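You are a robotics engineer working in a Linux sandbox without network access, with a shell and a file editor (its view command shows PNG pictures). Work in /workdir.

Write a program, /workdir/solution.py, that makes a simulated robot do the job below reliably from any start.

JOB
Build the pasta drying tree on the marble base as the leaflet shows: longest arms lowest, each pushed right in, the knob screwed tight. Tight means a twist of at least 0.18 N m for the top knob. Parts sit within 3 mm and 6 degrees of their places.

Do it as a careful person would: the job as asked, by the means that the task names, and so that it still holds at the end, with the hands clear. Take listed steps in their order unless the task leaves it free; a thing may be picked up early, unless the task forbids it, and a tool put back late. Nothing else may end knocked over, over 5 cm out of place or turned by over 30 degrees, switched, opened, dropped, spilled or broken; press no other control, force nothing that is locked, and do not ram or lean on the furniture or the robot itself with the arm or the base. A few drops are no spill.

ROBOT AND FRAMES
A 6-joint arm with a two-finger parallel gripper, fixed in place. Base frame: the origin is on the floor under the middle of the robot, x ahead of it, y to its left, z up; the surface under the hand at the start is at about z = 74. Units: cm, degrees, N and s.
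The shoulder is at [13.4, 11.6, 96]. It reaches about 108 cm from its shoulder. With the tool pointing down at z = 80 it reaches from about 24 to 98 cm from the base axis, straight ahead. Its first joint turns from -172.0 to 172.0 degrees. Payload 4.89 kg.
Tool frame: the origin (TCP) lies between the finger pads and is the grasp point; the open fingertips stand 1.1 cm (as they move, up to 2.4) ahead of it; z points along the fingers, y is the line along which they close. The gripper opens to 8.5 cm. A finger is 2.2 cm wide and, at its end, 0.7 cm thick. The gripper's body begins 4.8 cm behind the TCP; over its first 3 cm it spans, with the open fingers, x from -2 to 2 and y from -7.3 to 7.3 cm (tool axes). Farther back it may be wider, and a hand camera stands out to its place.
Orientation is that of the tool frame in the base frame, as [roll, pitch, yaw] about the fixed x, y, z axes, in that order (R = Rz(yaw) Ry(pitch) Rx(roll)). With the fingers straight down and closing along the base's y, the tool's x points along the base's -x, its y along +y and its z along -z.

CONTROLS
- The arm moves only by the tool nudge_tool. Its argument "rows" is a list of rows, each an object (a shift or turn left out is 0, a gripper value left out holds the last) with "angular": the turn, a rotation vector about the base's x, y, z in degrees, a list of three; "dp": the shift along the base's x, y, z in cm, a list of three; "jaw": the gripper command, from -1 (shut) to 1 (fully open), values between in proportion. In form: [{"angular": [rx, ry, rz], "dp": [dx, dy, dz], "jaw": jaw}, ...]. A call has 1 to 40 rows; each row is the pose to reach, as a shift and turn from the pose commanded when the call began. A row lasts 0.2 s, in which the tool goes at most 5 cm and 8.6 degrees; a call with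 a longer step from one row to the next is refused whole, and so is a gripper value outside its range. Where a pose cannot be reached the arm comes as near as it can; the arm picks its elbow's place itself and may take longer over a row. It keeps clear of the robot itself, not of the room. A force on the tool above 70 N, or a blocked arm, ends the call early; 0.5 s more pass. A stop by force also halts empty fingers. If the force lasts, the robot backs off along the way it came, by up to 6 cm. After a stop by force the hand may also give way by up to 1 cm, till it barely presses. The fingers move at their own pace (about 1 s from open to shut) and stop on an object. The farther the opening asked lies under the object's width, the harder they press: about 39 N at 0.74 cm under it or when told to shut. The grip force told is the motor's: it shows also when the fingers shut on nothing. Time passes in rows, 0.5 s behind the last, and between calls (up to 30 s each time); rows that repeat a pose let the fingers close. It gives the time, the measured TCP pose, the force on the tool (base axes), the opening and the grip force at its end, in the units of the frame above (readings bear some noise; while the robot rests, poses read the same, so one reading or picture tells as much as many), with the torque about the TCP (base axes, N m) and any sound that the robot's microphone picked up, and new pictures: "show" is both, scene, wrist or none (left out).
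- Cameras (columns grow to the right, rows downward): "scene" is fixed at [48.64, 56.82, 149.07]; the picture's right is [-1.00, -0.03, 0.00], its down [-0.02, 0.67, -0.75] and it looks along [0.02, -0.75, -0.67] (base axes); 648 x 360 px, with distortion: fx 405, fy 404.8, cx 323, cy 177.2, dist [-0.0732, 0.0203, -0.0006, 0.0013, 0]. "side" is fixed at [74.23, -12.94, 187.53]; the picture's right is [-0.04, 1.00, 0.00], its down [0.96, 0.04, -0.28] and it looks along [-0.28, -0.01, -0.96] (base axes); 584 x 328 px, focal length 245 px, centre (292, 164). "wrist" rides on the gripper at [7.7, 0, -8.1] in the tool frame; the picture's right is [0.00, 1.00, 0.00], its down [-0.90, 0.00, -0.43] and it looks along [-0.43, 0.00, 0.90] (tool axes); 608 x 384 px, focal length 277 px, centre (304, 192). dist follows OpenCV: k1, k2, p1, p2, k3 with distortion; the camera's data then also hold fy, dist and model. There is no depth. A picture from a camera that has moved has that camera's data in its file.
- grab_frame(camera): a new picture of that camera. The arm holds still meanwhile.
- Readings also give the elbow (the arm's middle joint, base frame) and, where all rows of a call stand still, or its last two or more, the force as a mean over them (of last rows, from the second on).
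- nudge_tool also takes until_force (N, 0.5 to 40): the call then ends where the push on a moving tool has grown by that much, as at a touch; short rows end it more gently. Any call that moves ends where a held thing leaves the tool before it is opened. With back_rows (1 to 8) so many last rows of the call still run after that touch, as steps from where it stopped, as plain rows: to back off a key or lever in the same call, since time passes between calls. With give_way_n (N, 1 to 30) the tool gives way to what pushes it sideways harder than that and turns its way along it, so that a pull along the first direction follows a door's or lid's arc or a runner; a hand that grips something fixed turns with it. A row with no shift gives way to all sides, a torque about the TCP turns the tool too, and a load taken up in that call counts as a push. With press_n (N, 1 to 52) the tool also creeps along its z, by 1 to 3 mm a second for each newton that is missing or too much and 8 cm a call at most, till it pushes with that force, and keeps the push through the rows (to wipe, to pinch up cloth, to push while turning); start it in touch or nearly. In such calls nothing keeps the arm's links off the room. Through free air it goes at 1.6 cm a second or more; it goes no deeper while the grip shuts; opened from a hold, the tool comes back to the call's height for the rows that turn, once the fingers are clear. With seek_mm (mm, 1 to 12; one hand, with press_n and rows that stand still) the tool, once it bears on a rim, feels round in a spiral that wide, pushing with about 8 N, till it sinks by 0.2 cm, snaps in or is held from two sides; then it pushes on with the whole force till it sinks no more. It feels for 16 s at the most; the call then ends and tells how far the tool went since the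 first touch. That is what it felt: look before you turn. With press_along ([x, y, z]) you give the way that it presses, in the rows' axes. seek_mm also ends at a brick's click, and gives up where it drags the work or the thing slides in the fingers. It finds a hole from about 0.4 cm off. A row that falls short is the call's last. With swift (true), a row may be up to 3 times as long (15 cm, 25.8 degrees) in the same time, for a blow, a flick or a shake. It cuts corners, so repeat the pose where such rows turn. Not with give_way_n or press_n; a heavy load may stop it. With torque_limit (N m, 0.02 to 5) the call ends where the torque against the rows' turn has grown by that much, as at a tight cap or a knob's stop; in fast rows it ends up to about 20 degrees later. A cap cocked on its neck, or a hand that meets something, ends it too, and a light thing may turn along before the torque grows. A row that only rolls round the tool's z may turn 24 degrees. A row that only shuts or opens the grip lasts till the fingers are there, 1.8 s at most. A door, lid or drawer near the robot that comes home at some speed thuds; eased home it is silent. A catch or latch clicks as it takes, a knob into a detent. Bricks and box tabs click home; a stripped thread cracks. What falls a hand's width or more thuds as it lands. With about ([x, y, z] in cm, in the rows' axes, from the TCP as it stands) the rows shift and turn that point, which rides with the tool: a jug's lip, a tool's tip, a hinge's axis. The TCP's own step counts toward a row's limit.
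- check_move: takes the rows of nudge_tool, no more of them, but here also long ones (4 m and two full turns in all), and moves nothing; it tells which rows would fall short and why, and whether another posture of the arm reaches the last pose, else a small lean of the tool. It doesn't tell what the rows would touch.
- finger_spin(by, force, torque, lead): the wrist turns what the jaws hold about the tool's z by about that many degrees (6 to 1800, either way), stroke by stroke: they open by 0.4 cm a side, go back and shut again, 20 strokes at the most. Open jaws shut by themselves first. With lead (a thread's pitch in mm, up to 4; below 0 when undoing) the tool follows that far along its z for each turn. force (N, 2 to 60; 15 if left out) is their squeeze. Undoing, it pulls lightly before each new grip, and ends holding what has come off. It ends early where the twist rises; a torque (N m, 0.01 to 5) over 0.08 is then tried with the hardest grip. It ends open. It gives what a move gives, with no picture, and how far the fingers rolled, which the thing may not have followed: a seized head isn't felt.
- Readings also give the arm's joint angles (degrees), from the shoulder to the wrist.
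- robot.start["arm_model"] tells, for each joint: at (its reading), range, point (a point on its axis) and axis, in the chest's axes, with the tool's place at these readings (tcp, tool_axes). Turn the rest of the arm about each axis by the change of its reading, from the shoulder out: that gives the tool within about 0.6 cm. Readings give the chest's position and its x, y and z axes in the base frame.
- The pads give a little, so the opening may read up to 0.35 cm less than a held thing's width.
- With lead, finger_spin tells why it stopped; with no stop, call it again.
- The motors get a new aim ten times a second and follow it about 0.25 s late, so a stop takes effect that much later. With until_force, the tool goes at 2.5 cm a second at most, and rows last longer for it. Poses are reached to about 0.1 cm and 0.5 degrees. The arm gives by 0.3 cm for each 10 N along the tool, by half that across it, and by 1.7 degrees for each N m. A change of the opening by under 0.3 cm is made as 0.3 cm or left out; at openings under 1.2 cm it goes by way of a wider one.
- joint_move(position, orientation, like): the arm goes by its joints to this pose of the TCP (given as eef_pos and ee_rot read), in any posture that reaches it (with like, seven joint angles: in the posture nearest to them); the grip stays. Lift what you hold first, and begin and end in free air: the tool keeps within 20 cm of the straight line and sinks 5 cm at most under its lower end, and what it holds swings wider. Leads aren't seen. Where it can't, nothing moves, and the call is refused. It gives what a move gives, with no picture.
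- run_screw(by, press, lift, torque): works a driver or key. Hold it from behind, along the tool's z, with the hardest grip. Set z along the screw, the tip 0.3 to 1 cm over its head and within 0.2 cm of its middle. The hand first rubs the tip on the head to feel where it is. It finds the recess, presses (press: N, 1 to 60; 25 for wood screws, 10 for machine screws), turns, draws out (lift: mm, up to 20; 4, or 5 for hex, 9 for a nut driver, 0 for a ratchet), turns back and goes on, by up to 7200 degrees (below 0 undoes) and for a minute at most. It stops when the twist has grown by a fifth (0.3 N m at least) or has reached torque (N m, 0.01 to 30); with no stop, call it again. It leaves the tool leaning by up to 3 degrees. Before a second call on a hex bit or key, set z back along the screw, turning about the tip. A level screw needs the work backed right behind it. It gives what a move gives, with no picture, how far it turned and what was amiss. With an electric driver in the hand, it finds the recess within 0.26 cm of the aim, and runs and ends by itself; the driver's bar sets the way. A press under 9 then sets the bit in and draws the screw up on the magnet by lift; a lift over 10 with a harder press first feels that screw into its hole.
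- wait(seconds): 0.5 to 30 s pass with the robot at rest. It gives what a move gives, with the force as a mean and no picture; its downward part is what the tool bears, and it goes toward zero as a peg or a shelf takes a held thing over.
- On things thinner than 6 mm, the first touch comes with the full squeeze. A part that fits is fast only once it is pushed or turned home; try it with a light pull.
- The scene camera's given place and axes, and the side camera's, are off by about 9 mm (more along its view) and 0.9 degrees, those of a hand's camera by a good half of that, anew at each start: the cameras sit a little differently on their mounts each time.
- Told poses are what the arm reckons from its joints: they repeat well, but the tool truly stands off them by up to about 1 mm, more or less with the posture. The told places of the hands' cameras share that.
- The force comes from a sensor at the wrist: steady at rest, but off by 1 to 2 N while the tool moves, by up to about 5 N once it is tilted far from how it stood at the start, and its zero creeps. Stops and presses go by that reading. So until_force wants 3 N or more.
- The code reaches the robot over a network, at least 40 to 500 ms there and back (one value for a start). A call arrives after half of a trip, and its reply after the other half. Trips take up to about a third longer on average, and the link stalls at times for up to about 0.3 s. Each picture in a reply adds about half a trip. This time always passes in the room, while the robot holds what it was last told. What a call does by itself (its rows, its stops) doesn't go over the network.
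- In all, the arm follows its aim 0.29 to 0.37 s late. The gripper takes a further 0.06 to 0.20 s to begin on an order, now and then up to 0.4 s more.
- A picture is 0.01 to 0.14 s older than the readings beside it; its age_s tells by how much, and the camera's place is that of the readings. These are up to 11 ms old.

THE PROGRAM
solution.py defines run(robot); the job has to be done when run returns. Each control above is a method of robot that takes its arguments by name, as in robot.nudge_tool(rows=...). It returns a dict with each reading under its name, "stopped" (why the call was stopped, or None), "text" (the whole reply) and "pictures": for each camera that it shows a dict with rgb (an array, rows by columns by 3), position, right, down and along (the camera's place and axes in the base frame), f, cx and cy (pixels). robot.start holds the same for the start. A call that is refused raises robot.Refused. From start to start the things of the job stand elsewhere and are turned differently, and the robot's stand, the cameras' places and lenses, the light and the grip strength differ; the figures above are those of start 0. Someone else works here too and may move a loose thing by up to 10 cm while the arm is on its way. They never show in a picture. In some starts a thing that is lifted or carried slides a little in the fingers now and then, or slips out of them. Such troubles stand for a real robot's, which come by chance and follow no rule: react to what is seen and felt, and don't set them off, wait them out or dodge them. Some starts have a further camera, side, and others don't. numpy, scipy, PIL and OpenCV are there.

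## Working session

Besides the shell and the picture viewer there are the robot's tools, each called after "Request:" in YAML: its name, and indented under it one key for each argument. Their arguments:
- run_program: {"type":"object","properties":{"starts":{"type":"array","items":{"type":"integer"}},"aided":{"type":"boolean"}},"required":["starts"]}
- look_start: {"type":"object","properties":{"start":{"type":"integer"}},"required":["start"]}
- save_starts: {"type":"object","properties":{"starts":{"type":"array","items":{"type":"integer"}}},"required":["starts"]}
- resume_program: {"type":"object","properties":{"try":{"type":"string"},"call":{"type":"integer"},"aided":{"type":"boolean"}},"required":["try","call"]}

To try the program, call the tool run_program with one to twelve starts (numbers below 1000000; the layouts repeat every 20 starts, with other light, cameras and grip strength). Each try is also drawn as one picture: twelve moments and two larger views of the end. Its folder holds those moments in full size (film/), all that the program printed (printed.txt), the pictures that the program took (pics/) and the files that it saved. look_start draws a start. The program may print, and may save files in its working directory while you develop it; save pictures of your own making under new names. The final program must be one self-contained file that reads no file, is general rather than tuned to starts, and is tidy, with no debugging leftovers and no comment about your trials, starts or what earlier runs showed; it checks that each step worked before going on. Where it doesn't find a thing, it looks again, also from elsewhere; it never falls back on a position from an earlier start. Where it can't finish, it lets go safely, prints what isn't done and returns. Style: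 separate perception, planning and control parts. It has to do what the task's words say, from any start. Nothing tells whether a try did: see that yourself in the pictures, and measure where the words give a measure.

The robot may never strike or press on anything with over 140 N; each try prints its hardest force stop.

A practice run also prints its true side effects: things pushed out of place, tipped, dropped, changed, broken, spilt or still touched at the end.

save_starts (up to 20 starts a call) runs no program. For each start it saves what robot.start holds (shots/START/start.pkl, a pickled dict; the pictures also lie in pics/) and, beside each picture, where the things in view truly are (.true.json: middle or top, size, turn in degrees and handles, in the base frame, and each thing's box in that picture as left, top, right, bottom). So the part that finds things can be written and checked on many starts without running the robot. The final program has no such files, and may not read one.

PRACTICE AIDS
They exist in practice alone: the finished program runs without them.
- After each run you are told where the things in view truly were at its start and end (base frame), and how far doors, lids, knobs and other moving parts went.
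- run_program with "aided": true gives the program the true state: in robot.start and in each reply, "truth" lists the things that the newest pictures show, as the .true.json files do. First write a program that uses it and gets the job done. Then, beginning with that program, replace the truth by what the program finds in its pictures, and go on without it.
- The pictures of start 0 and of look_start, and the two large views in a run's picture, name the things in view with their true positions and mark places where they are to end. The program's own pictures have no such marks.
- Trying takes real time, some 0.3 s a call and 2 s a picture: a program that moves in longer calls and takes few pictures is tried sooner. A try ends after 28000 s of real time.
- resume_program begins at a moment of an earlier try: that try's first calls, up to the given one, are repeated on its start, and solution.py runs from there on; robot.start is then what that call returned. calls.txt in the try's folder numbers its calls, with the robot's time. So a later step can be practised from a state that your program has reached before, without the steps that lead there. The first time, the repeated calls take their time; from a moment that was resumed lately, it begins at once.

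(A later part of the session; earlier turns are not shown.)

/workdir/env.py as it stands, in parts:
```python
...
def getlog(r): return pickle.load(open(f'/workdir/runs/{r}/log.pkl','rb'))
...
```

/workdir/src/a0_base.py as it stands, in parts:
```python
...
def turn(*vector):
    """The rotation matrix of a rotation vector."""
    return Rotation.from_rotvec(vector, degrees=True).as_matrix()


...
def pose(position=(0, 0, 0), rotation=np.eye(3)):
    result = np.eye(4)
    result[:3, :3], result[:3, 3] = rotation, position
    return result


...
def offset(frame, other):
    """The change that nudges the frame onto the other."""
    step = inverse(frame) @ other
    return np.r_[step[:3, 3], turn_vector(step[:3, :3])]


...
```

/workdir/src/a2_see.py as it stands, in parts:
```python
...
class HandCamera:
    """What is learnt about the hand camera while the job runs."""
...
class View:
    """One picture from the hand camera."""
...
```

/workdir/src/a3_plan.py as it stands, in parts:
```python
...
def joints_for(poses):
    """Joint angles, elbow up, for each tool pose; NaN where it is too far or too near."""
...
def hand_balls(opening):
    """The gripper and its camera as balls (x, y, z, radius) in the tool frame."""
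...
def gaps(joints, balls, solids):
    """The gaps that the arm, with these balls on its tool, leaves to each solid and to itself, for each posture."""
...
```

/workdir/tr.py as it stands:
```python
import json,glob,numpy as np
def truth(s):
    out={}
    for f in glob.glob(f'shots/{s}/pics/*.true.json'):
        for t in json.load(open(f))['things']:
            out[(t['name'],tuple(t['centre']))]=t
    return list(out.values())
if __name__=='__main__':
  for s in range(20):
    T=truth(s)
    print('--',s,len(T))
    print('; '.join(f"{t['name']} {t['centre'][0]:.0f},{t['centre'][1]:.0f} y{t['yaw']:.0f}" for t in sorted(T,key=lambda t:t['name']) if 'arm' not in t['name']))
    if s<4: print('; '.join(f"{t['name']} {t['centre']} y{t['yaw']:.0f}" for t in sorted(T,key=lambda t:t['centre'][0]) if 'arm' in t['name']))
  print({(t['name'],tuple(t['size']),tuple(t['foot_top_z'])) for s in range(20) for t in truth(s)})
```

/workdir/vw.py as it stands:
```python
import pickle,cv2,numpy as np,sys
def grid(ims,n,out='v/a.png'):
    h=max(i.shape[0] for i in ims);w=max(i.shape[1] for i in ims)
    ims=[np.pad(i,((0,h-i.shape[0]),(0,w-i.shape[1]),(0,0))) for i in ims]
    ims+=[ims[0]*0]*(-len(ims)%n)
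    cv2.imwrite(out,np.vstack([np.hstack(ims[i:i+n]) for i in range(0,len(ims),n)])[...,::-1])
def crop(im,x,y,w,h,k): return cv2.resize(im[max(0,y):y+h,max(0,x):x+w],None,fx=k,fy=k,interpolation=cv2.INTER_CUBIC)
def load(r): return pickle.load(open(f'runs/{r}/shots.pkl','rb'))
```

```bash
cd /workdir && cat > lg.py <<'E'
from env import *
def notes(r): return pickle.load(open(f'/workdir/runs/{r}/notes.pkl','rb'))
def f3(v,n=2): return ' '.join(f'{x:.{n}f}' for x in np.ravel(v))
def show(r,a=0,b=9999,calls=True):
    L=getlog(r);N=notes(r)
    for i in range(a,min(b+1,len(L))):
        n,k,x=L[i]
        if calls and i:
            o=' '.join(f'{q}={k[q]}' for q in k if q not in('rows','show','press_along'))
            w=k.get('rows',[{}]);d=w[-1].get('dp',(0,0,0))
            if 'refused' in x: print(i,'REFUSED',x['refused'])
            else: print(i,f"{x['time_s']:.0f}s",'look' if k.get('show') else f"{len(w)}r[{f3(d,1)}] {o}",'@',f3(x['eef_pos']),'F',f3(x['force'],1),f"w{x['grip_width']:.2f}",(x['stopped'] or '')[:70])
        for c,name,args,res in N:
            if c!=i: continue
            if name[0]=='!': print('   ',name,args)
            elif name[0]=='>':
                if name in('>step','>stage','>recover'): print('   ',name,args[0] if name!='>stage' and args else '')
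            elif name in('fit','fit_held'): print('   ',name,args[0][0],f3(offset(args[0][1],res[1])),'|',f3(res[2]))
            elif name=='fit_resting': print('   ',name,f3(offset(args[0][0][2],res[1])),'|',f3(res[2]))
            elif name=='fit_rod': print('   ',name,None if res is None else f3(offset(args[0][0],res)))
            elif name=='find_parts': print('   ',name,len(res),'of',len(args[0][1]))
            elif name.startswith('plan') and i>31: print('   ',name,res and f"tilt {np.degrees(np.arccos(-(res[2]@res[3])[2,2].clip(-1,1))):.0f} roll {np.degrees(np.arcsin((res[4]@res[3])[2,1])):.0f} cost {res[5]:.1f}")
def cam(r):
    c=[x[3]['cam'] for x in notes(r) if x[1][0]=='>'][-1];return HandCamera(*c)
def view(r,i,L=None):
    x=(L or getlog(r))[i][2];return View(x['pictures']['wrist'],cam(r),x['grip_width'])
if __name__=='__main__': show(sys.argv[1],*map(int,sys.argv[2:]))
E
python lg.py 016_start0 31; python - <<'E'
from lg import *
L=getlog('016_start0');print(L[-1][2]['text'][:700])
E
python lg.py 016_start7 33 82 | cut -c1-150
```

```text
31 73s look @ 52.24 -25.10 104.21 F 0.5 0.2 0.6 w8.53 
32 74s 2r[0.0 0.0 4.0]  @ 52.26 -25.12 108.18 F 0.1 0.6 -0.1 w8.53 
    fit marble base -0.40 -0.49 0.01 -0.02 0.02 0.00 | 1.00 0.94 nan
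    fit_rod -0.02 0.00 -0.01 0.00 -0.00 -1.50
    find_parts 19 of 19
    plan_part tilt 60 roll -0 cost 1.1
    plan_part tilt 53 roll -0 cost 5.4
    plan_part tilt 33 roll -0 cost 3.8
    plan_part tilt 33 roll 0 cost 6.1
    plan_part tilt 33 roll 15 cost 6.8
    plan_part tilt 22 roll 0 cost 7.1
    plan_part tilt 53 roll -0 cost 5.4
    plan_part tilt 45 roll 0 cost 4.1
    plan_part tilt 45 roll 0 cost 1.1
    plan_part tilt 45 roll -0 cost 3.7
    plan_part tilt 33 roll -0 cost 3.7
    plan_part tilt 33 roll 0 cost 5.9
    plan_part tilt 60 roll -0 cost 4.9
    plan_part tilt 53 roll -0 cost 3.4
    plan_part tilt 33 roll 0 cost 1.3
    plan_part tilt 45 roll -0 cost 1.4
    plan_part tilt 33 roll -0 cost 2.0
    plan_part tilt 45 roll 0 cost 2.0
    plan_part tilt 0 roll -0 cost 1.1
    >step long sleeve
    plan_part tilt 60 roll -0 cost 1.1
33 103s 20r[-41.5 -30.9 -24.6]  @ 16.99 -64.42 93.92 F -1.4 2.6 -1.1 w5.05 
    !take the arm fell short of its aim
time_s: 102.8
eef_pos: [16.99, -64.42, 93.92]
ee_rot: [-177.2, -53.6, -48.5]
force: [-1.4, 2.6, -1.1]
torque: [-0.44, -0.14, -0.17]
grip_width: 5.05
grasp_force: 0.1
joint angles: [-108.5, 24.1, 0.0, 120.0, 175.2, 43.9, 132.1]
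elbow: [1.21, -16.71, 134.77]
out of reach, approached as far as the arm can: row 14 (row 14: the arm would meet the robot's body; short by 3.1 cm and 4.0 degrees)
joints allow a turn about the tool's z of: [40.0, -300.0]
chest position: [-0.01, 0.0, 96.01]
chest axes: [[1.0, -0.0001, 0.0], [0.0001, 1.0, 0.0], [0.0, 0.0, 1.0]]
33 92s 16r[-21.7 -37.1 -25.0]  @ 22.77 -75.17 83.65 F -1.4 -0.7 -1.8 w5.03 
34 92s look @ 22.77 -75.17 83.67 F -1.4 -0.6 -1.7 w5.03 
    fit_resting -0.04 0.00 -0.04 -0.03 -0.02 0.01 | 0.98 0.97 0.92
35 94s 2r[3.0 0.0 -1.8]  @ 25.76 -75.09 81.91 F -2.4 -0.3 -1.7 w5.03 
36 96s 8r[3.0 -0.0 -1.7] until_force=7 @ 28.80 -75.18 80.18 F -2.6 -0.6 -1.7 w5.03 
37 98s 1r[0.0 0.0 0.0]  @ 28.80 -75.18 80.17 F -2.6 -0.5 -1.8 w2.24 
38 100s 5r[0.0 -0.0 6.0]  @ 28.79 -75.15 86.14 F -1.9 -0.3 -2.2 w2.24 
39 102s 10r[13.7 33.0 13.6]  @ 42.53 -42.17 99.70 F -5.5 -3.7 -3.3 w2.24 
40 103s look @ 42.52 -42.17 99.70 F -5.5 -3.6 -3.3 w2.24 
41 105s 3r[6.9 -4.1 0.0]  @ 49.41 -46.22 99.73 F -6.0 -3.0 -3.0 w2.24 
42 106s look @ 49.39 -46.22 99.74 F -6.1 -3.3 -2.9 w2.24 
    fit_held long sleeve 0.14 -0.03 -0.07 0.08 -0.20 -0.00 | 0.50 0.93 1.00
    fit_rod 0.03 -0.01 -0.06 0.00 0.00 0.00
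43 108s 8r[-0.4 7.1 10.0]  @ 48.96 -39.10 109.80 F -5.4 -3.2 -2.6 w2.24 
44 109s 1r[0.0 0.0 -1.1]  @ 48.98 -39.13 108.69 F -5.6 -3.7 -2.9 w2.24 
45 115s 22r[0.0 0.0 -2.6] until_force=4 @ 49.02 -39.14 106.06 F -5.2 -2.8 -2.3 w2.24 
46 123s 40r[0.0 0.0 -20.0] until_force=9 @ 49.02 -39.18 86.12 F -5.2 -3.0 -2.9 w2.24 
47 125s 6r[0.0 0.0 -3.0] until_force=9 @ 49.03 -39.16 83.12 F -5.0 -2.9 -2.2 w2.24 
48 128s 12r[0.0 -0.0 -0.9] until_force=4 @ 49.02 -39.14 82.54 F -5.1 -3.0 -1.8 w2.24 stopped in row 11: the force on the tool changed by as much as wa
49 130s 1r[0.0 0.0 0.0]  @ 49.02 -39.14 82.53 F -5.3 -3.1 -2.2 w5.03 
50 132s 6r[-3.1 -5.2 3.5]  @ 45.78 -44.33 86.07 F -5.2 -3.0 -3.4 w5.03 
51 133s look @ 45.82 -44.30 86.03 F -5.1 -2.9 -3.5 w5.03 
    fit long sleeve -0.00 -0.01 -0.01 0.01 -0.02 -0.00 | 0.91 0.99 0.86
    >step pale hub
    plan_part tilt 53 roll 0 cost 4.6
52 140s 24r[20.4 -1.4 -0.3]  @ 66.34 -45.74 85.74 F 0.7 0.6 0.5 w7.65 
53 144s 16r[14.3 8.8 -5.1]  @ 80.59 -36.97 80.66 F 2.6 2.0 1.5 w7.65 
54 144s look @ 80.60 -36.96 80.67 F 2.6 2.0 1.8 w7.65 
    fit_resting 0.03 0.01 -0.01 0.00 0.00 1.51 | 0.95 0.98 1.00
55 146s 2r[0.6 -2.7 -2.1]  @ 81.26 -39.63 78.50 F 3.0 2.3 1.6 w7.65 
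56 148s 8r[0.8 -2.7 -2.1] until_force=7 @ 81.97 -42.34 76.42 F 3.1 2.6 2.1 w7.65 
57 150s 1r[0.0 0.0 0.0]  @ 81.97 -42.33 76.42 F 3.2 2.7 2.1 w5.61 
58 152s 5r[0.0 0.0 6.0]  @ 81.96 -42.30 82.40 F 3.0 2.0 1.1 w5.61 
59 158s 25r[-31.6 -3.2 8.3]  @ 50.40 -45.43 90.76 F -2.3 -1.6 -1.9 w5.61 
60 161s 12r[-8.1 4.9 9.0]  @ 42.22 -40.55 99.69 F -4.3 -2.4 -3.7 w5.61 
61 162s look @ 42.23 -40.55 99.69 F -4.4 -2.2 -3.8 w5.61 
62 164s 3r[6.0 -5.2 0.0]  @ 48.27 -45.76 99.72 F -4.7 -2.5 -3.3 w5.61 
63 165s look @ 48.25 -45.76 99.72 F -4.9 -2.6 -3.3 w5.61 
    fit_held pale hub 0.06 0.06 -0.09 0.03 -0.01 -0.49 | nan 0.95 0.71
    fit_rod -0.10 0.03 0.04 0.00 0.00 0.00
64 167s 7r[0.8 7.0 6.4]  @ 49.03 -38.78 106.16 F -4.7 -2.5 -3.4 w5.61 
65 168s 1r[0.0 0.0 -1.1]  @ 49.02 -38.81 105.02 F -4.9 -2.6 -2.3 w5.61 
66 173s 22r[-0.0 0.0 -2.6] until_force=4 @ 49.07 -38.73 102.49 F -4.8 -2.5 -2.4 w5.61 
67 179s 26r[0.0 0.0 -13.0] until_force=9 @ 49.07 -38.73 89.49 F -4.4 -2.5 -2.4 w5.61 
68 182s 12r[0.0 0.0 -0.9] until_force=4 @ 49.08 -38.73 88.86 F -4.2 -2.5 -1.2 w5.61 stopped in row 12: the force on the tool changed by as much as was
69 184s 1r[0.0 0.0 0.0]  @ 49.08 -38.73 88.86 F -4.4 -2.6 -2.2 w7.62 
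70 186s 6r[-3.6 -4.3 4.2]  @ 45.40 -43.02 93.06 F -4.5 -1.8 -2.7 w7.62 
71 187s look @ 45.41 -43.02 93.05 F -4.6 -2.0 -2.8 w7.62 
    fit pale hub -0.03 0.02 -0.03 -0.00 0.00 0.00 | 0.90 0.90 nan
    >step long arm
    plan_part tilt 33 roll -0 cost 4.1
72 190s 13r[-9.3 -8.2 -9.3]  @ 36.24 -51.24 83.76 F -1.4 -1.8 0.3 w2.35 
73 191s look @ 36.23 -51.23 83.77 F -1.4 -1.9 0.2 w2.35 
    fit_resting 0.02 -0.11 0.00 -0.09 0.00 -0.00 | 1.00 1.00 nan
74 192s 2r[-1.5 1.3 -2.9]  @ 34.70 -50.00 80.82 F -2.0 -1.9 0.2 w2.35 
75 195s 7r[-1.5 1.2 -2.9] until_force=7 @ 33.29 -48.76 77.83 F -1.7 -1.9 0.3 w2.35 
76 196s 1r[0.0 0.0 0.0]  @ 33.29 -48.76 77.83 F -1.6 -2.1 0.2 w0.99 
77 198s 5r[-0.0 0.0 6.0]  @ 33.29 -48.70 83.83 F -2.3 -2.0 -0.1 w0.99 
78 202s 14r[29.2 8.1 5.5]  @ 62.46 -40.66 89.38 F -0.5 -1.1 1.2 w0.99 
79 202s look @ 62.46 -40.66 89.39 F -0.5 -1.0 1.3 w0.99 
    fit_held long arm 0.00 0.01 0.08 -0.07 0.00 -0.00 | 0.88 0.33 nan
    fit pale hub -0.00 0.08 0.02 0.00 0.03 0.32 | 1.00 0.82 0.54
80 204s 1r[-1.1 0.4 0.0]  @ 61.32 -40.25 89.40 F -0.4 -1.0 0.7 w0.99 
81 210s 30r[-2.8 0.5 0.0] until_force=3 @ 59.06 -39.88 89.43 F 0.5 -1.5 -0.1 w0.99 stopped in row 28: the force on the tool changed by as much as was 
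82 211s 1r[0.0 0.0 0.0]  @ 59.06 -39.87 89.43 F -0.1 -1.2 0.9 w2.28 
```

```bash
cd /workdir && python - <<'E'
from lg import *
L=getlog('016_start0');N=notes('016_start0');st=[n for n in N if n[1]=='>take'][0][3];P=st['pose']
T=[pose(P[:3,3]+w['dp'],turn(*w['angular'])@P[:3,:3]) for w in L[33][1]['rows']]
J=joints_for(T);print(np.c_[J,gaps(J,hand_balls(5),[]).T][[0,6,11,12,13,14,17,19]].round(1))
print([ (t[:3,3].round(1)) for t in T[11:15]])
E
python lg.py 016_start7 122 | cut -c1-150;python lg.py 016_start4 | grep -v "^[0-9]* [0-9]*s [0-9]*r\[[^u]*$" | grep -v " look @" | tail -64 | cut -c1-150
```

```text
[[ -41.1   12.7   87.1   90.   101.2  130.7   33.2   36.9    7. ]
 [ -73.3   18.2  102.7  130.8   73.9  131.4   31.5   34.4    6.8]
 [-100.7   22.8  116.1  165.6   50.6  132.    21.    28.7    6. ]
 [-106.4   23.8  118.9  172.8   45.7  132.1   18.9   27.3    5.9]
 [-112.4   24.8  121.8  180.4   40.7  132.2   16.7   25.7    5.7]
 [-115.5   25.4  123.3  184.4   38.   132.3   15.6   24.8    5.6]
 [-119.4   33.   132.   196.3   35.9  126.8    8.2   20.6    5.1]
 [-121.4   37.1  136.7  202.7   34.8  123.9    4.3   18.2    4.8]]
[array([ 23.2, -63.9,  93.4]), array([ 18.6, -64.5,  93.7]), array([ 13.9, -64.3,  94.3]), array([ 11.4, -64. ,  94.6])]
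122 304s 6r[-3.7 0.8 5.9]  @ 36.57 -35.21 95.30 F -0.5 0.3 -1.4 w2.28 
123 305s look @ 36.55 -35.23 95.29 F -0.8 0.5 -1.7 w2.28 
    >step short sleeve
    plan_part tilt 53 roll 0 cost 5.4
124 308s 10r[-5.8 -34.8 -14.4]  @ 30.80 -70.03 80.89 F -4.7 -1.9 -2.4 w4.96 
125 309s look @ 30.80 -70.02 80.89 F -4.7 -1.9 -2.3 w4.96 
    fit_resting 0.01 0.02 0.00 -0.00 0.00 0.00 | 0.44 1.00 1.00
    !take the short sleeve is not where it was
    fit_resting -0.06 -0.02 -0.02 0.00 0.00 0.23 | 0.78 1.00 0.92
67 187s 8r[-2.0 1.9 -2.1] until_force=7 @ 76.87 14.99 76.46 F -1.4 -0.8 3.3 w7.64 
    fit_held pale hub -0.01 0.12 -0.13 0.02 -0.02 -0.73 | nan 0.91 0.73
    fit_rod 0.03 -0.01 -0.10 0.00 0.00 0.00
76 208s 22r[-0.0 0.0 -2.6] until_force=4 @ 50.79 -26.89 102.44 F -1.6 0.5 1.0 w5.60 
77 215s 26r[0.0 0.0 -13.0] until_force=9 @ 50.75 -26.90 89.44 F -2.4 0.5 2.4 w5.60 
78 218s 12r[0.0 0.0 -0.9] until_force=4 @ 50.76 -26.90 88.89 F -1.7 0.6 1.8 w5.60 stopped in row 10: the force on the tool changed by as much as was a
    fit pale hub -0.01 -0.00 -0.02 0.01 0.00 -0.91 | 0.94 0.85 1.00
    >step long arm
    plan_part tilt 45 roll -0 cost 3.2
    fit_resting -0.00 -0.06 -0.04 0.08 -0.00 -0.00 | 1.00 1.00 nan
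85 232s 8r[-1.7 1.8 -2.5] until_force=7 @ 71.80 8.30 77.74 F -1.2 -0.9 2.3 w2.28 
    fit_held long arm -0.00 -0.02 -0.05 -0.15 -0.00 0.00 | 0.63 0.80 nan
    fit pale hub -0.02 0.00 -0.05 -0.04 0.00 0.42 | 1.00 0.91 1.00
91 244s 30r[-2.9 -0.5 -0.0] until_force=3 @ 61.49 -24.81 89.04 F 0.4 1.6 0.2 w1.00 stopped in row 7: the force on the tool changed by as much as was a
    fit_held long arm -0.00 -0.01 -0.00 -0.10 -0.00 0.00 | 0.71 0.87 nan
    fit pale hub -0.03 0.03 -0.03 -0.03 -0.01 0.81 | 1.00 0.91 1.00
95 250s 30r[-2.8 -0.5 -0.0] until_force=3 @ 61.41 -24.62 89.09 F -0.1 1.2 -0.5 w1.00 stopped in row 7: the force on the tool changed by as much as was
    fit_held long arm -0.00 0.00 -0.00 0.00 -0.00 0.00 | 0.50 0.73 nan
    fit pale hub -0.05 0.02 -0.02 -0.04 -0.00 0.95 | 1.00 0.90 1.00
99 260s 30r[-2.8 -0.6 -0.0] until_force=3 @ 59.49 -25.11 89.26 F -0.1 1.4 0.2 w1.00 stopped in row 27: the force on the tool changed by as much as was
    >step long arm
    plan_part tilt 33 roll -0 cost 5.6
    fit_resting 0.00 -0.13 -0.04 -0.00 0.00 -0.00 | 0.97 1.00 nan
106 274s 8r[-1.3 1.4 -2.9] until_force=7 @ 62.22 -0.25 77.86 F -1.8 -0.3 2.0 w2.28 
    fit_held long arm 0.00 -0.04 0.13 0.01 0.00 0.00 | 0.90 0.43 nan
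    fit pale hub 0.06 0.03 0.03 0.02 -0.04 0.88 | 0.95 0.80 1.00
112 292s 30r[-0.6 2.8 0.0] until_force=3 @ 51.71 -36.26 89.32 F -0.6 -2.2 1.9 w0.96 stopped in row 29: the force on the tool changed by as much as was
    >step long arm
    plan_part tilt 33 roll 0 cost 5.6
    fit_resting 0.00 0.09 -0.03 -0.22 -0.00 -0.00 | 1.00 1.00 nan
119 305s 8r[-1.6 1.1 -2.9] until_force=7 @ 27.32 -46.04 77.90 F -1.6 -0.3 2.1 w2.28 
    fit_held long arm -0.01 -0.03 -0.09 -0.12 -0.01 0.00 | 0.89 1.00 nan
    fit pale hub -0.04 -0.06 0.03 0.02 0.01 1.15 | 1.00 0.76 1.00
125 319s 29r[0.6 -2.8 0.0] until_force=3 @ 47.60 -15.62 89.27 F 1.0 1.4 -1.9 w1.00 stopped in row 6: the force on the tool changed by as much as was a
    fit_held long arm -0.00 -0.01 -0.00 -0.05 -0.01 0.00 | 0.94 0.86 nan
    fit pale hub -0.03 -0.06 0.01 0.03 0.01 1.21 | 0.95 0.79 1.00
129 325s 30r[0.6 -2.8 0.0] until_force=3 @ 47.60 -15.61 89.30 F 0.7 1.5 -2.3 w1.00 stopped in row 6: the force on the tool changed by as much as was a
    fit_held long arm -0.00 -0.00 0.00 0.00 -0.00 0.00 | 0.90 0.86 nan
    fit pale hub -0.03 -0.06 0.01 0.03 0.02 1.33 | 1.00 0.81 1.00
133 336s 30r[0.6 -2.8 0.0] until_force=3 @ 48.02 -17.59 89.53 F 0.3 0.8 -2.2 w1.00 stopped in row 26: the force on the tool changed by as much as was 
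    >step long arm
    plan_part tilt 33 roll 0 cost 6.4
    fit_resting 0.00 0.12 -0.05 -0.18 -0.00 -0.00 | 1.00 1.00 nan
140 352s 8r[-1.6 1.1 -2.9] until_force=7 @ 23.56 -51.30 77.89 F -1.0 -0.1 1.7 w2.28 
    fit_held long arm 0.03 -0.04 0.77 -0.07 2.91 0.00 | 0.74 0.29 nan
    fit pale hub 0.01 -0.02 0.01 -0.05 0.00 1.27 | 0.90 0.85 1.00
146 370s 29r[2.8 0.6 0.0] until_force=3 @ 40.17 -28.88 89.35 F 1.4 -1.4 0.1 w0.96 stopped in row 24: the force on the tool changed by as much as was a
    fit_held long arm -0.04 -0.03 0.74 0.03 3.89 0.00 | 0.74 0.36 nan
    fit pale hub 0.04 -0.03 0.01 -0.05 0.00 1.15 | 0.95 0.83 1.00
150 380s 30r[2.8 0.6 0.0] until_force=3 @ 39.98 -28.89 89.33 F 0.5 -1.9 0.6 w0.96 stopped in row 22: the force on the tool changed by as much as was a
    fit_held long arm -0.04 -0.03 0.71 0.03 3.63 0.00 | 0.73 0.36 nan
    fit pale hub 0.05 -0.03 0.01 -0.05 -0.00 1.18 | 1.00 0.83 1.00
154 387s 30r[2.8 0.6 0.0] until_force=3 @ 38.61 -29.10 89.52 F 0.7 -1.9 0.5 w0.96 stopped in row 8: the force on the tool changed by as much as was as
    fit_held long arm -0.04 -0.03 0.71 -0.03 2.89 0.00 | 0.71 0.43 nan
    fit pale hub 0.06 -0.07 0.03 -0.05 0.00 1.39 | 0.94 0.97 1.00
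158 395s 30r[2.8 0.6 0.0] until_force=3 @ 38.71 -29.08 89.23 F 0.4 -2.3 -0.4 w0.96 stopped in row 15: the force on the tool changed by as much as was 
    fit_held long arm -0.04 -0.00 0.94 -0.06 2.01 0.00 | 0.74 0.23 nan
    fit pale hub 0.06 -0.09 0.03 -0.05 -0.00 1.21 | 1.00 0.81 1.00
162 404s 30r[2.8 0.6 0.0] until_force=3 @ 38.73 -29.28 89.47 F -0.3 -1.9 -0.6 w0.96 stopped in row 15: the force on the tool changed by as much as was
    fit_held long arm -0.06 -0.00 0.82 0.03 2.21 0.00 | 0.73 0.38 nan
    fit pale hub 0.06 -0.09 0.03 -0.05 -0.00 1.30 | 0.78 0.81 1.00
166 412s 29r[2.8 0.6 0.0] until_force=3 @ 38.67 -28.92 89.36 F -0.9 -1.9 -0.4 w0.96 stopped in row 14: the force on the tool changed by as much as was
    !push_in the long arm does not go into its socket
```

```bash
cd /workdir && ls && wc -l src/*.py dev/*.py && cat mk.sh
```

```text
dev
env.py
fake.py
lg.py
mk.sh
ortho.py
ortho2.py
pics
runs
shots
solution.py
src
start0
t.py
t_kin.py
t_plan.py
tr.py
v
vw.py
  105 src/a0_base.py
  112 src/a1_things.py
  105 src/a2_see.py
  150 src/a2b_fit.py
   60 src/a2bb_rod.py
  230 src/a2c_find.py
  161 src/a3_plan.py
  232 src/a3b_grasp.py
   96 src/a4_control.py
  259 src/a5_job.py
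   18 dev/e1.py
   23 dev/e10.py
   42 dev/e11.py
   38 dev/e12.py
   15 dev/e2.py
   22 dev/e3.py
   17 dev/e4.py
   26 dev/e5.py
   16 dev/e6.py
   20 dev/e7.py
   20 dev/e8.py
   28 dev/e9.py
  118 dev/lib0.py
   60 dev/rec.py
 1973 total
#!/bin/bash
cd /workdir; if [ "$1" = final ]; then cat src/a*.py > solution.py; else cat src/a*.py dev/rec.py "$@" > solution.py; fi; python -m pyflakes solution.py 2>/dev/null; python -c "import ast;ast.parse(open('solution.py').read())"
```

```bash
cd /workdir && cat src/a0_base.py src/a1_things.py src/a2_see.py
```

```text
"""Builds the pasta drying tree on its marble base.

The hand camera surveys the table. Then, in the leaflet's order, each part is looked at again,
gripped, measured in the hand against the rod or its socket, and put in under a force limit.
Sections: geometry, things, perception, planning, control, job. Units: cm, degrees, N.
"""
from dataclasses import dataclass
from functools import cached_property
from itertools import islice, product

import cv2
import numpy as np
from scipy.optimize import least_squares
from scipy.spatial.transform import Rotation


class Trouble(Exception):
    """A step did not work."""


# ======================================================================================
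# Geometry. A pose is a 4 x 4 matrix.
# ======================================================================================

UP = np.array([0.0, 0.0, 1.0])


def unit(v):
    return np.asarray(v, float) / np.linalg.norm(v, axis=-1, keepdims=True)


def dot(a, b):
    return np.sum(a * b, -1)


def heading(degrees):
    """The level unit vector with this azimuth."""
    a = np.radians(degrees)
    return np.stack([np.cos(a), np.sin(a), np.zeros_like(a)], -1)


def azimuth(v):
    return np.degrees(np.arctan2(v[1], v[0]))


def wrap(angle, period=360.0):
    return (angle + period / 2) % period - period / 2


def turn(*vector):
    """The rotation matrix of a rotation vector."""
    return Rotation.from_rotvec(vector, degrees=True).as_matrix()


def turn_vector(matrix):
    return Rotation.from_matrix(matrix).as_rotvec(degrees=True)


def pose(position=(0, 0, 0), rotation=np.eye(3)):
    result = np.eye(4)
    result[:3, :3], result[:3, 3] = rotation, position
    return result


def inverse(frame):
    return pose(-frame[:3, :3].T @ frame[:3, 3], frame[:3, :3].T)


def place(frame, points):
    """Points given in the frame, in the frame's parent."""
    return np.asarray(points) @ frame[:3, :3].T + frame[:3, 3]


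def shifted(frame, shift):
    return pose(frame[:3, 3] + shift, frame[:3, :3])


def nudged(frame, change):
    """The frame shifted by change[:3] and turned by change[3:], both in its own axes."""
    return frame @ pose(change[:3], turn(*change[3:]))


def offset(frame, other):
    """The change that nudges the frame onto the other."""
    step = inverse(frame) @ other
    return np.r_[step[:3, 3], turn_vector(step[:3, :3])]


def upright(position, yaw=0.0):
    return pose(position, turn(0, 0, yaw))


def lying(position, yaw):
    """A frame whose z is level at this azimuth and whose x points up."""
    return pose(position, np.c_[UP, np.cross(heading(yaw), UP), heading(yaw)])


def leaning(yaw, tilt):
    """Tool axes with the camera side toward yaw and the fingers tilted that way from straight down."""
    return turn(0, 0, yaw) @ np.diag([1.0, -1.0, -1.0]) @ turn(0, tilt, 0)


def box_corners(*spans):
    return np.array(list(product(*spans)), float)


# ======================================================================================
# Things: the robot's hand and the parts of the kit.
# ======================================================================================

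TABLE = 74.0
WIDEST = 8.53
CAMERA_MOUNT = pose([7.69, 0.0, -8.11], turn(0, -25.5, 0) @ turn(0, 0, 90))


def fingertip(opening):
    """How far the fingertips stand ahead of the TCP."""
    return 1.1 + np.sqrt(5.7 ** 2 - (opening / 2 - 0.6) ** 2) - 4.37


@dataclass(frozen=True, eq=False)
class Kind:
    """A turned shape about the z axis, with its origin in its middle."""
    name: str
    family: str
    profile: np.ndarray  # (radius, z) from bottom to top
    dark: bool = False

    @property
    def length(self):
        return 2 * self.profile[-1, 1]

    @property
    def radius(self):
        return self.profile[:, 0].max()

    @property
    def sockets(self):
        """The azimuths of a hub's sockets; the faces of its square bore lie at 0, 90, ..."""
        return [yaw + 45 * self.dark for yaw in range(0, 360, 90) if self.family == "hub"]


def mirrored(length, *end):
    """The profile of a shape with two like ends, each given as (radius, distance from the end)."""
    half = np.array(end) - (0, length / 2)
    return np.r_[half, half[::-1] * (1, -1)]


SLEEVE_END = (1.5, 0), (1.5, 0.5), (1.2, 1.4)
LONG_SLEEVE = Kind("long sleeve", "sleeve", mirrored(10.0, *SLEEVE_END))
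SHORT_SLEEVE = Kind("short sleeve", "sleeve", mirrored(3.6, *SLEEVE_END))
PALE_HUB = Kind("pale hub", "hub", mirrored(2.4, (2.65, 0), (2.8, 0.15)))
DARK_HUB = Kind("dark hub", "hub", PALE_HUB.profile, dark=True)
LONG_ARM, MEDIUM_ARM, SHORT_ARM = (Kind(f"{size} arm", "arm", mirrored(length, (0.35, 0), (0.5, 0.15)))
                                   for size, length in (("long", 16.0), ("medium", 13.0), ("short", 10.0)))
KNOB = Kind("knob", "knob", np.array([(1.15, -2.02), (1.15, -0.57), (1.7, 0.03), (1.7, 0.93), (1.18, 1.53),
                                      (0.05, 2.02)]), dark=True)
STUD = Kind("stud", "base", np.array([(0.3, -0.69), (0.3, 0.5), (0.25, 0.62), (0.15, 0.69)]))
MARBLE = Kind("marble base", "base", mirrored(2.4, (8.3, 0), (8.5, 0.2)))

LEAFLET_STEPS = ([LONG_SLEEVE, PALE_HUB] + [LONG_ARM] * 4 + [SHORT_SLEEVE, DARK_HUB] + [MEDIUM_ARM] * 4
                 + [SHORT_SLEEVE, PALE_HUB] + [SHORT_ARM] * 4 + [KNOB])

SQUARE_BORE, ROUND_BORE, SOCKET_WIDTH, SOCKET_DEPTH = 0.86, 1.2, 1.05, 2.0
ROD_WIDTH, THREAD_PITCH = 0.8, 1.0  # the pitch in mm
ROD_SHOULDER = 25.5  # above the middle of the marble
RACK_HEIGHT = 2.05  # of an arm's axis above the table
LEAFLET_WIDTH, LEAFLET_HEIGHT, LEAFLET_DEPTH = 42.0, 26.7, 13.0


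@dataclass
class Solid:
    """A box (three half sizes) or a cylinder along z (radius and half length)."""
    frame: np.ndarray
    half: tuple

    def distance(self, points):
        local = np.abs((points - self.frame[:3, 3]) @ self.frame[:3, :3])
        if len(self.half) == 2:
            local = np.stack([np.hypot(local[..., 0], local[..., 1]), local[..., 2]], -1)
        over = local - self.half
        return np.linalg.norm(np.maximum(over, 0), axis=-1) + np.minimum(over.max(-1), 0)

    def hides(self, points, eye):
        """Which points lie in or behind the solid, as seen from the eye."""
        start, way = place(inverse(self.frame), eye), (points - eye) @ self.frame[:3, :3] + 1e-9
        half = np.array(self.half)[[-len(self.half), 1 if len(self.half) == 3 else 0, -1]]
        one, other = (half - start) / way, (-half - start) / way
        enters, leaves = np.minimum(one, other).max(-1), np.maximum(one, other).min(-1)
        if len(self.half) == 2:
            square = dot(way[..., :2], way[..., :2])
            middle = -(way[..., :2] @ start[:2]) / square
            root = np.sqrt(np.maximum(middle ** 2 - (start[:2] @ start[:2] - half[0] ** 2) / square, 0))
            enters, leaves = np.maximum(enters, middle - root), np.minimum(leaves, middle + root)
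        return np.maximum(enters, 0) < np.minimum(leaves, 1)


@dataclass(eq=False)
class Part:
    kind: Kind
    pose: np.ndarray

    @property
    def centre(self):
        return self.pose[:3, 3]

    def solid(self, margin=0.0):
        return Solid(self.pose, (self.kind.radius + margin, self.kind.length / 2 + margin))


def leaflet_solids(frame, margin):
    """The leaning sheet and the prop behind it; the frame lies mid on its lower edge, x toward the prop."""
    lean = np.degrees(np.arctan2(LEAFLET_DEPTH, LEAFLET_HEIGHT))
    sheet = frame @ pose([LEAFLET_DEPTH / 2, 0, LEAFLET_HEIGHT / 2], turn(0, lean, 0))
    half = np.array([0.2, LEAFLET_WIDTH / 2, np.hypot(LEAFLET_DEPTH, LEAFLET_HEIGHT) / 2])
    return [Solid(sheet, half + margin), Solid(sheet @ pose([6, 0, -3]), half + (6, 0, -3) + margin),
            Solid(frame @ pose([10, 0, 0]), half * (0, 1, 0) + (10, 0, 0.5) + margin)]

# ======================================================================================
# Perception
# ======================================================================================

@dataclass
class HandCamera:
    """What is learnt about the hand camera while the job runs."""
    error: tuple = (0.0,) * 6  # its true place against the told one, in its own axes
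    cast: float = 0.0  # the warmth that grey has in its pictures


def ramp(value, low, high):
    return np.clip((value - low) / (high - low), 0, 1)


def warmth(rgb):
    return np.log((rgb[..., 0] + 8.0) / (rgb[..., 2] + 8.0))


def brightness(rgb):
    return np.log(rgb[..., 1] + 8.0)


class View:
    """One picture from the hand camera."""

    def __init__(self, picture, hand_camera, opening):
        self.rgb = np.asarray(picture["rgb"])
        axes = np.c_[picture["right"], picture["down"], picture["along"]]
        self.told = pose(picture["position"], Rotation.from_matrix(axes).as_matrix())
        self.smooth = cv2.GaussianBlur(np.float32(self.rgb), (0, 0), 0.6)
        self.tool = self.told @ inverse(CAMERA_MOUNT)
        self.focal, self.centre = picture["f"], np.array([picture["cx"], picture["cy"]])
        self.hand_camera, self.opening = hand_camera, opening

    @property
    def camera(self):
        return nudged(self.told, self.hand_camera.error)

    @cached_property
    def edge_energy(self):
        """The products of the picture's slopes, xx, xy and yy, blurred so that a thin line counts as one edge."""
        dx, dy = (cv2.Sobel(self.smooth, -1, *order, scale=1 / 8) for order in ((1, 0), (0, 1)))
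        return cv2.GaussianBlur(np.dstack([dot(dx, dx), dot(dx, dy), dot(dy, dy)]), (0, 0), 0.8)

    def project(self, points):
        local = place(inverse(self.camera), points)
        return self.centre + self.focal * local[..., :2] / np.maximum(local[..., 2:], 0.5)

    def colours(self, pixels):
        """The colours at a two-dimensional array of pixels."""
        return cv2.remap(self.smooth, np.float32(pixels), None, cv2.INTER_LINEAR, borderMode=cv2.BORDER_REPLICATE)

    def shows(self, pixels, margin=4):
        """Which pixels lie inside the picture."""
        return np.all((pixels > margin) & (pixels < np.array(self.rgb.shape[1::-1]) - margin - 1), -1)

    def rays(self, pixels):
        """Lines of sight in the camera's own axes."""
        return unit(np.c_[(pixels - self.centre) / self.focal, np.ones(len(pixels))])

    def hand_mask(self, margin):
        """The pixels that the gripper covers, and those within the margin of them."""
        mask = np.zeros(self.rgb.shape[:2], np.uint8)
        gap, tip = self.opening / 2, fingertip(self.opening)
        pad = np.r_[box_corners((-1.1, 1.1), (gap, gap + 0.75), [tip]),
                    box_corners((-1.1, 1.1), (gap, gap + 1.3), (tip - 0.65, tip - 3.8))]
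        link = np.r_[box_corners((-1.9, 1.9), (gap - 0.3, gap + 2.2), [tip - 3.9]),
                     box_corners((-1.9, 1.9), (0, 7.3), [-6.0])]
        for piece, side in product((pad, link), (1, -1)):
            outline = cv2.convexHull(self.project(place(self.tool, piece * (1, side, 1))).astype(np.int32))
            cv2.fillConvexPoly(mask, outline, 1)
        return cv2.dilate(mask, np.ones((2 * margin + 1,) * 2, np.uint8)) > 0


def calibrate(views):
    """The mount error that best makes the lines of sight to matching spots meet."""
    sift, matcher = cv2.SIFT_create(1200, contrastThreshold=0.02, enable_precise_upscale=True), cv2.BFMatcher()
    spots = []
    for view in views:
        keys, looks = sift.detectAndCompute(cv2.cvtColor(view.rgb, cv2.COLOR_RGB2GRAY), np.uint8(~view.hand_mask(25)))
        spots.append((view.rays(np.array([key.pt for key in keys]).reshape(-1, 2)), looks))
    pairs = np.array([(i, j, *spots[i][0][best.queryIdx], *spots[j][0][best.trainIdx])
                      for i in range(len(views)) for j in range(i) if min(len(spots[i][0]), len(spots[j][0])) > 1
                      for best, second in matcher.knnMatch(spots[i][1], spots[j][1], 2)
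                      if best.distance < 0.7 * second.distance])
    told = np.array([view.told for view in views])

    def misses(error, chosen):
        cameras = told @ nudged(np.eye(4), error)
        one, other = cameras[chosen[:, 0].astype(int)], cameras[chosen[:, 1].astype(int)]
        ray = np.einsum("nij,nj->ni", one[:, :3, :3], chosen[:, 2:5])
        other_ray = np.einsum("nij,nj->ni", other[:, :3, :3], chosen[:, 5:8])
        baseline = (one - other)[:, :3, 3]
        normal, other_normal = np.cross(baseline, ray), np.cross(baseline, other_ray)
        spread = np.sqrt(dot(normal, normal) + dot(other_normal, other_normal)) + 1e-9
        return views[0].focal * dot(normal, other_ray) / spread

    error = np.zeros(6)
    for gate in (15.0, 4.0, 1.5):
        chosen = pairs[np.abs(misses(error, pairs)) < gate]
        error = least_squares(lambda e: np.r_[misses(e, chosen), np.tile(e / 8, 100)], error,
                              loss="cauchy", f_scale=gate / 4).x
    return error
```

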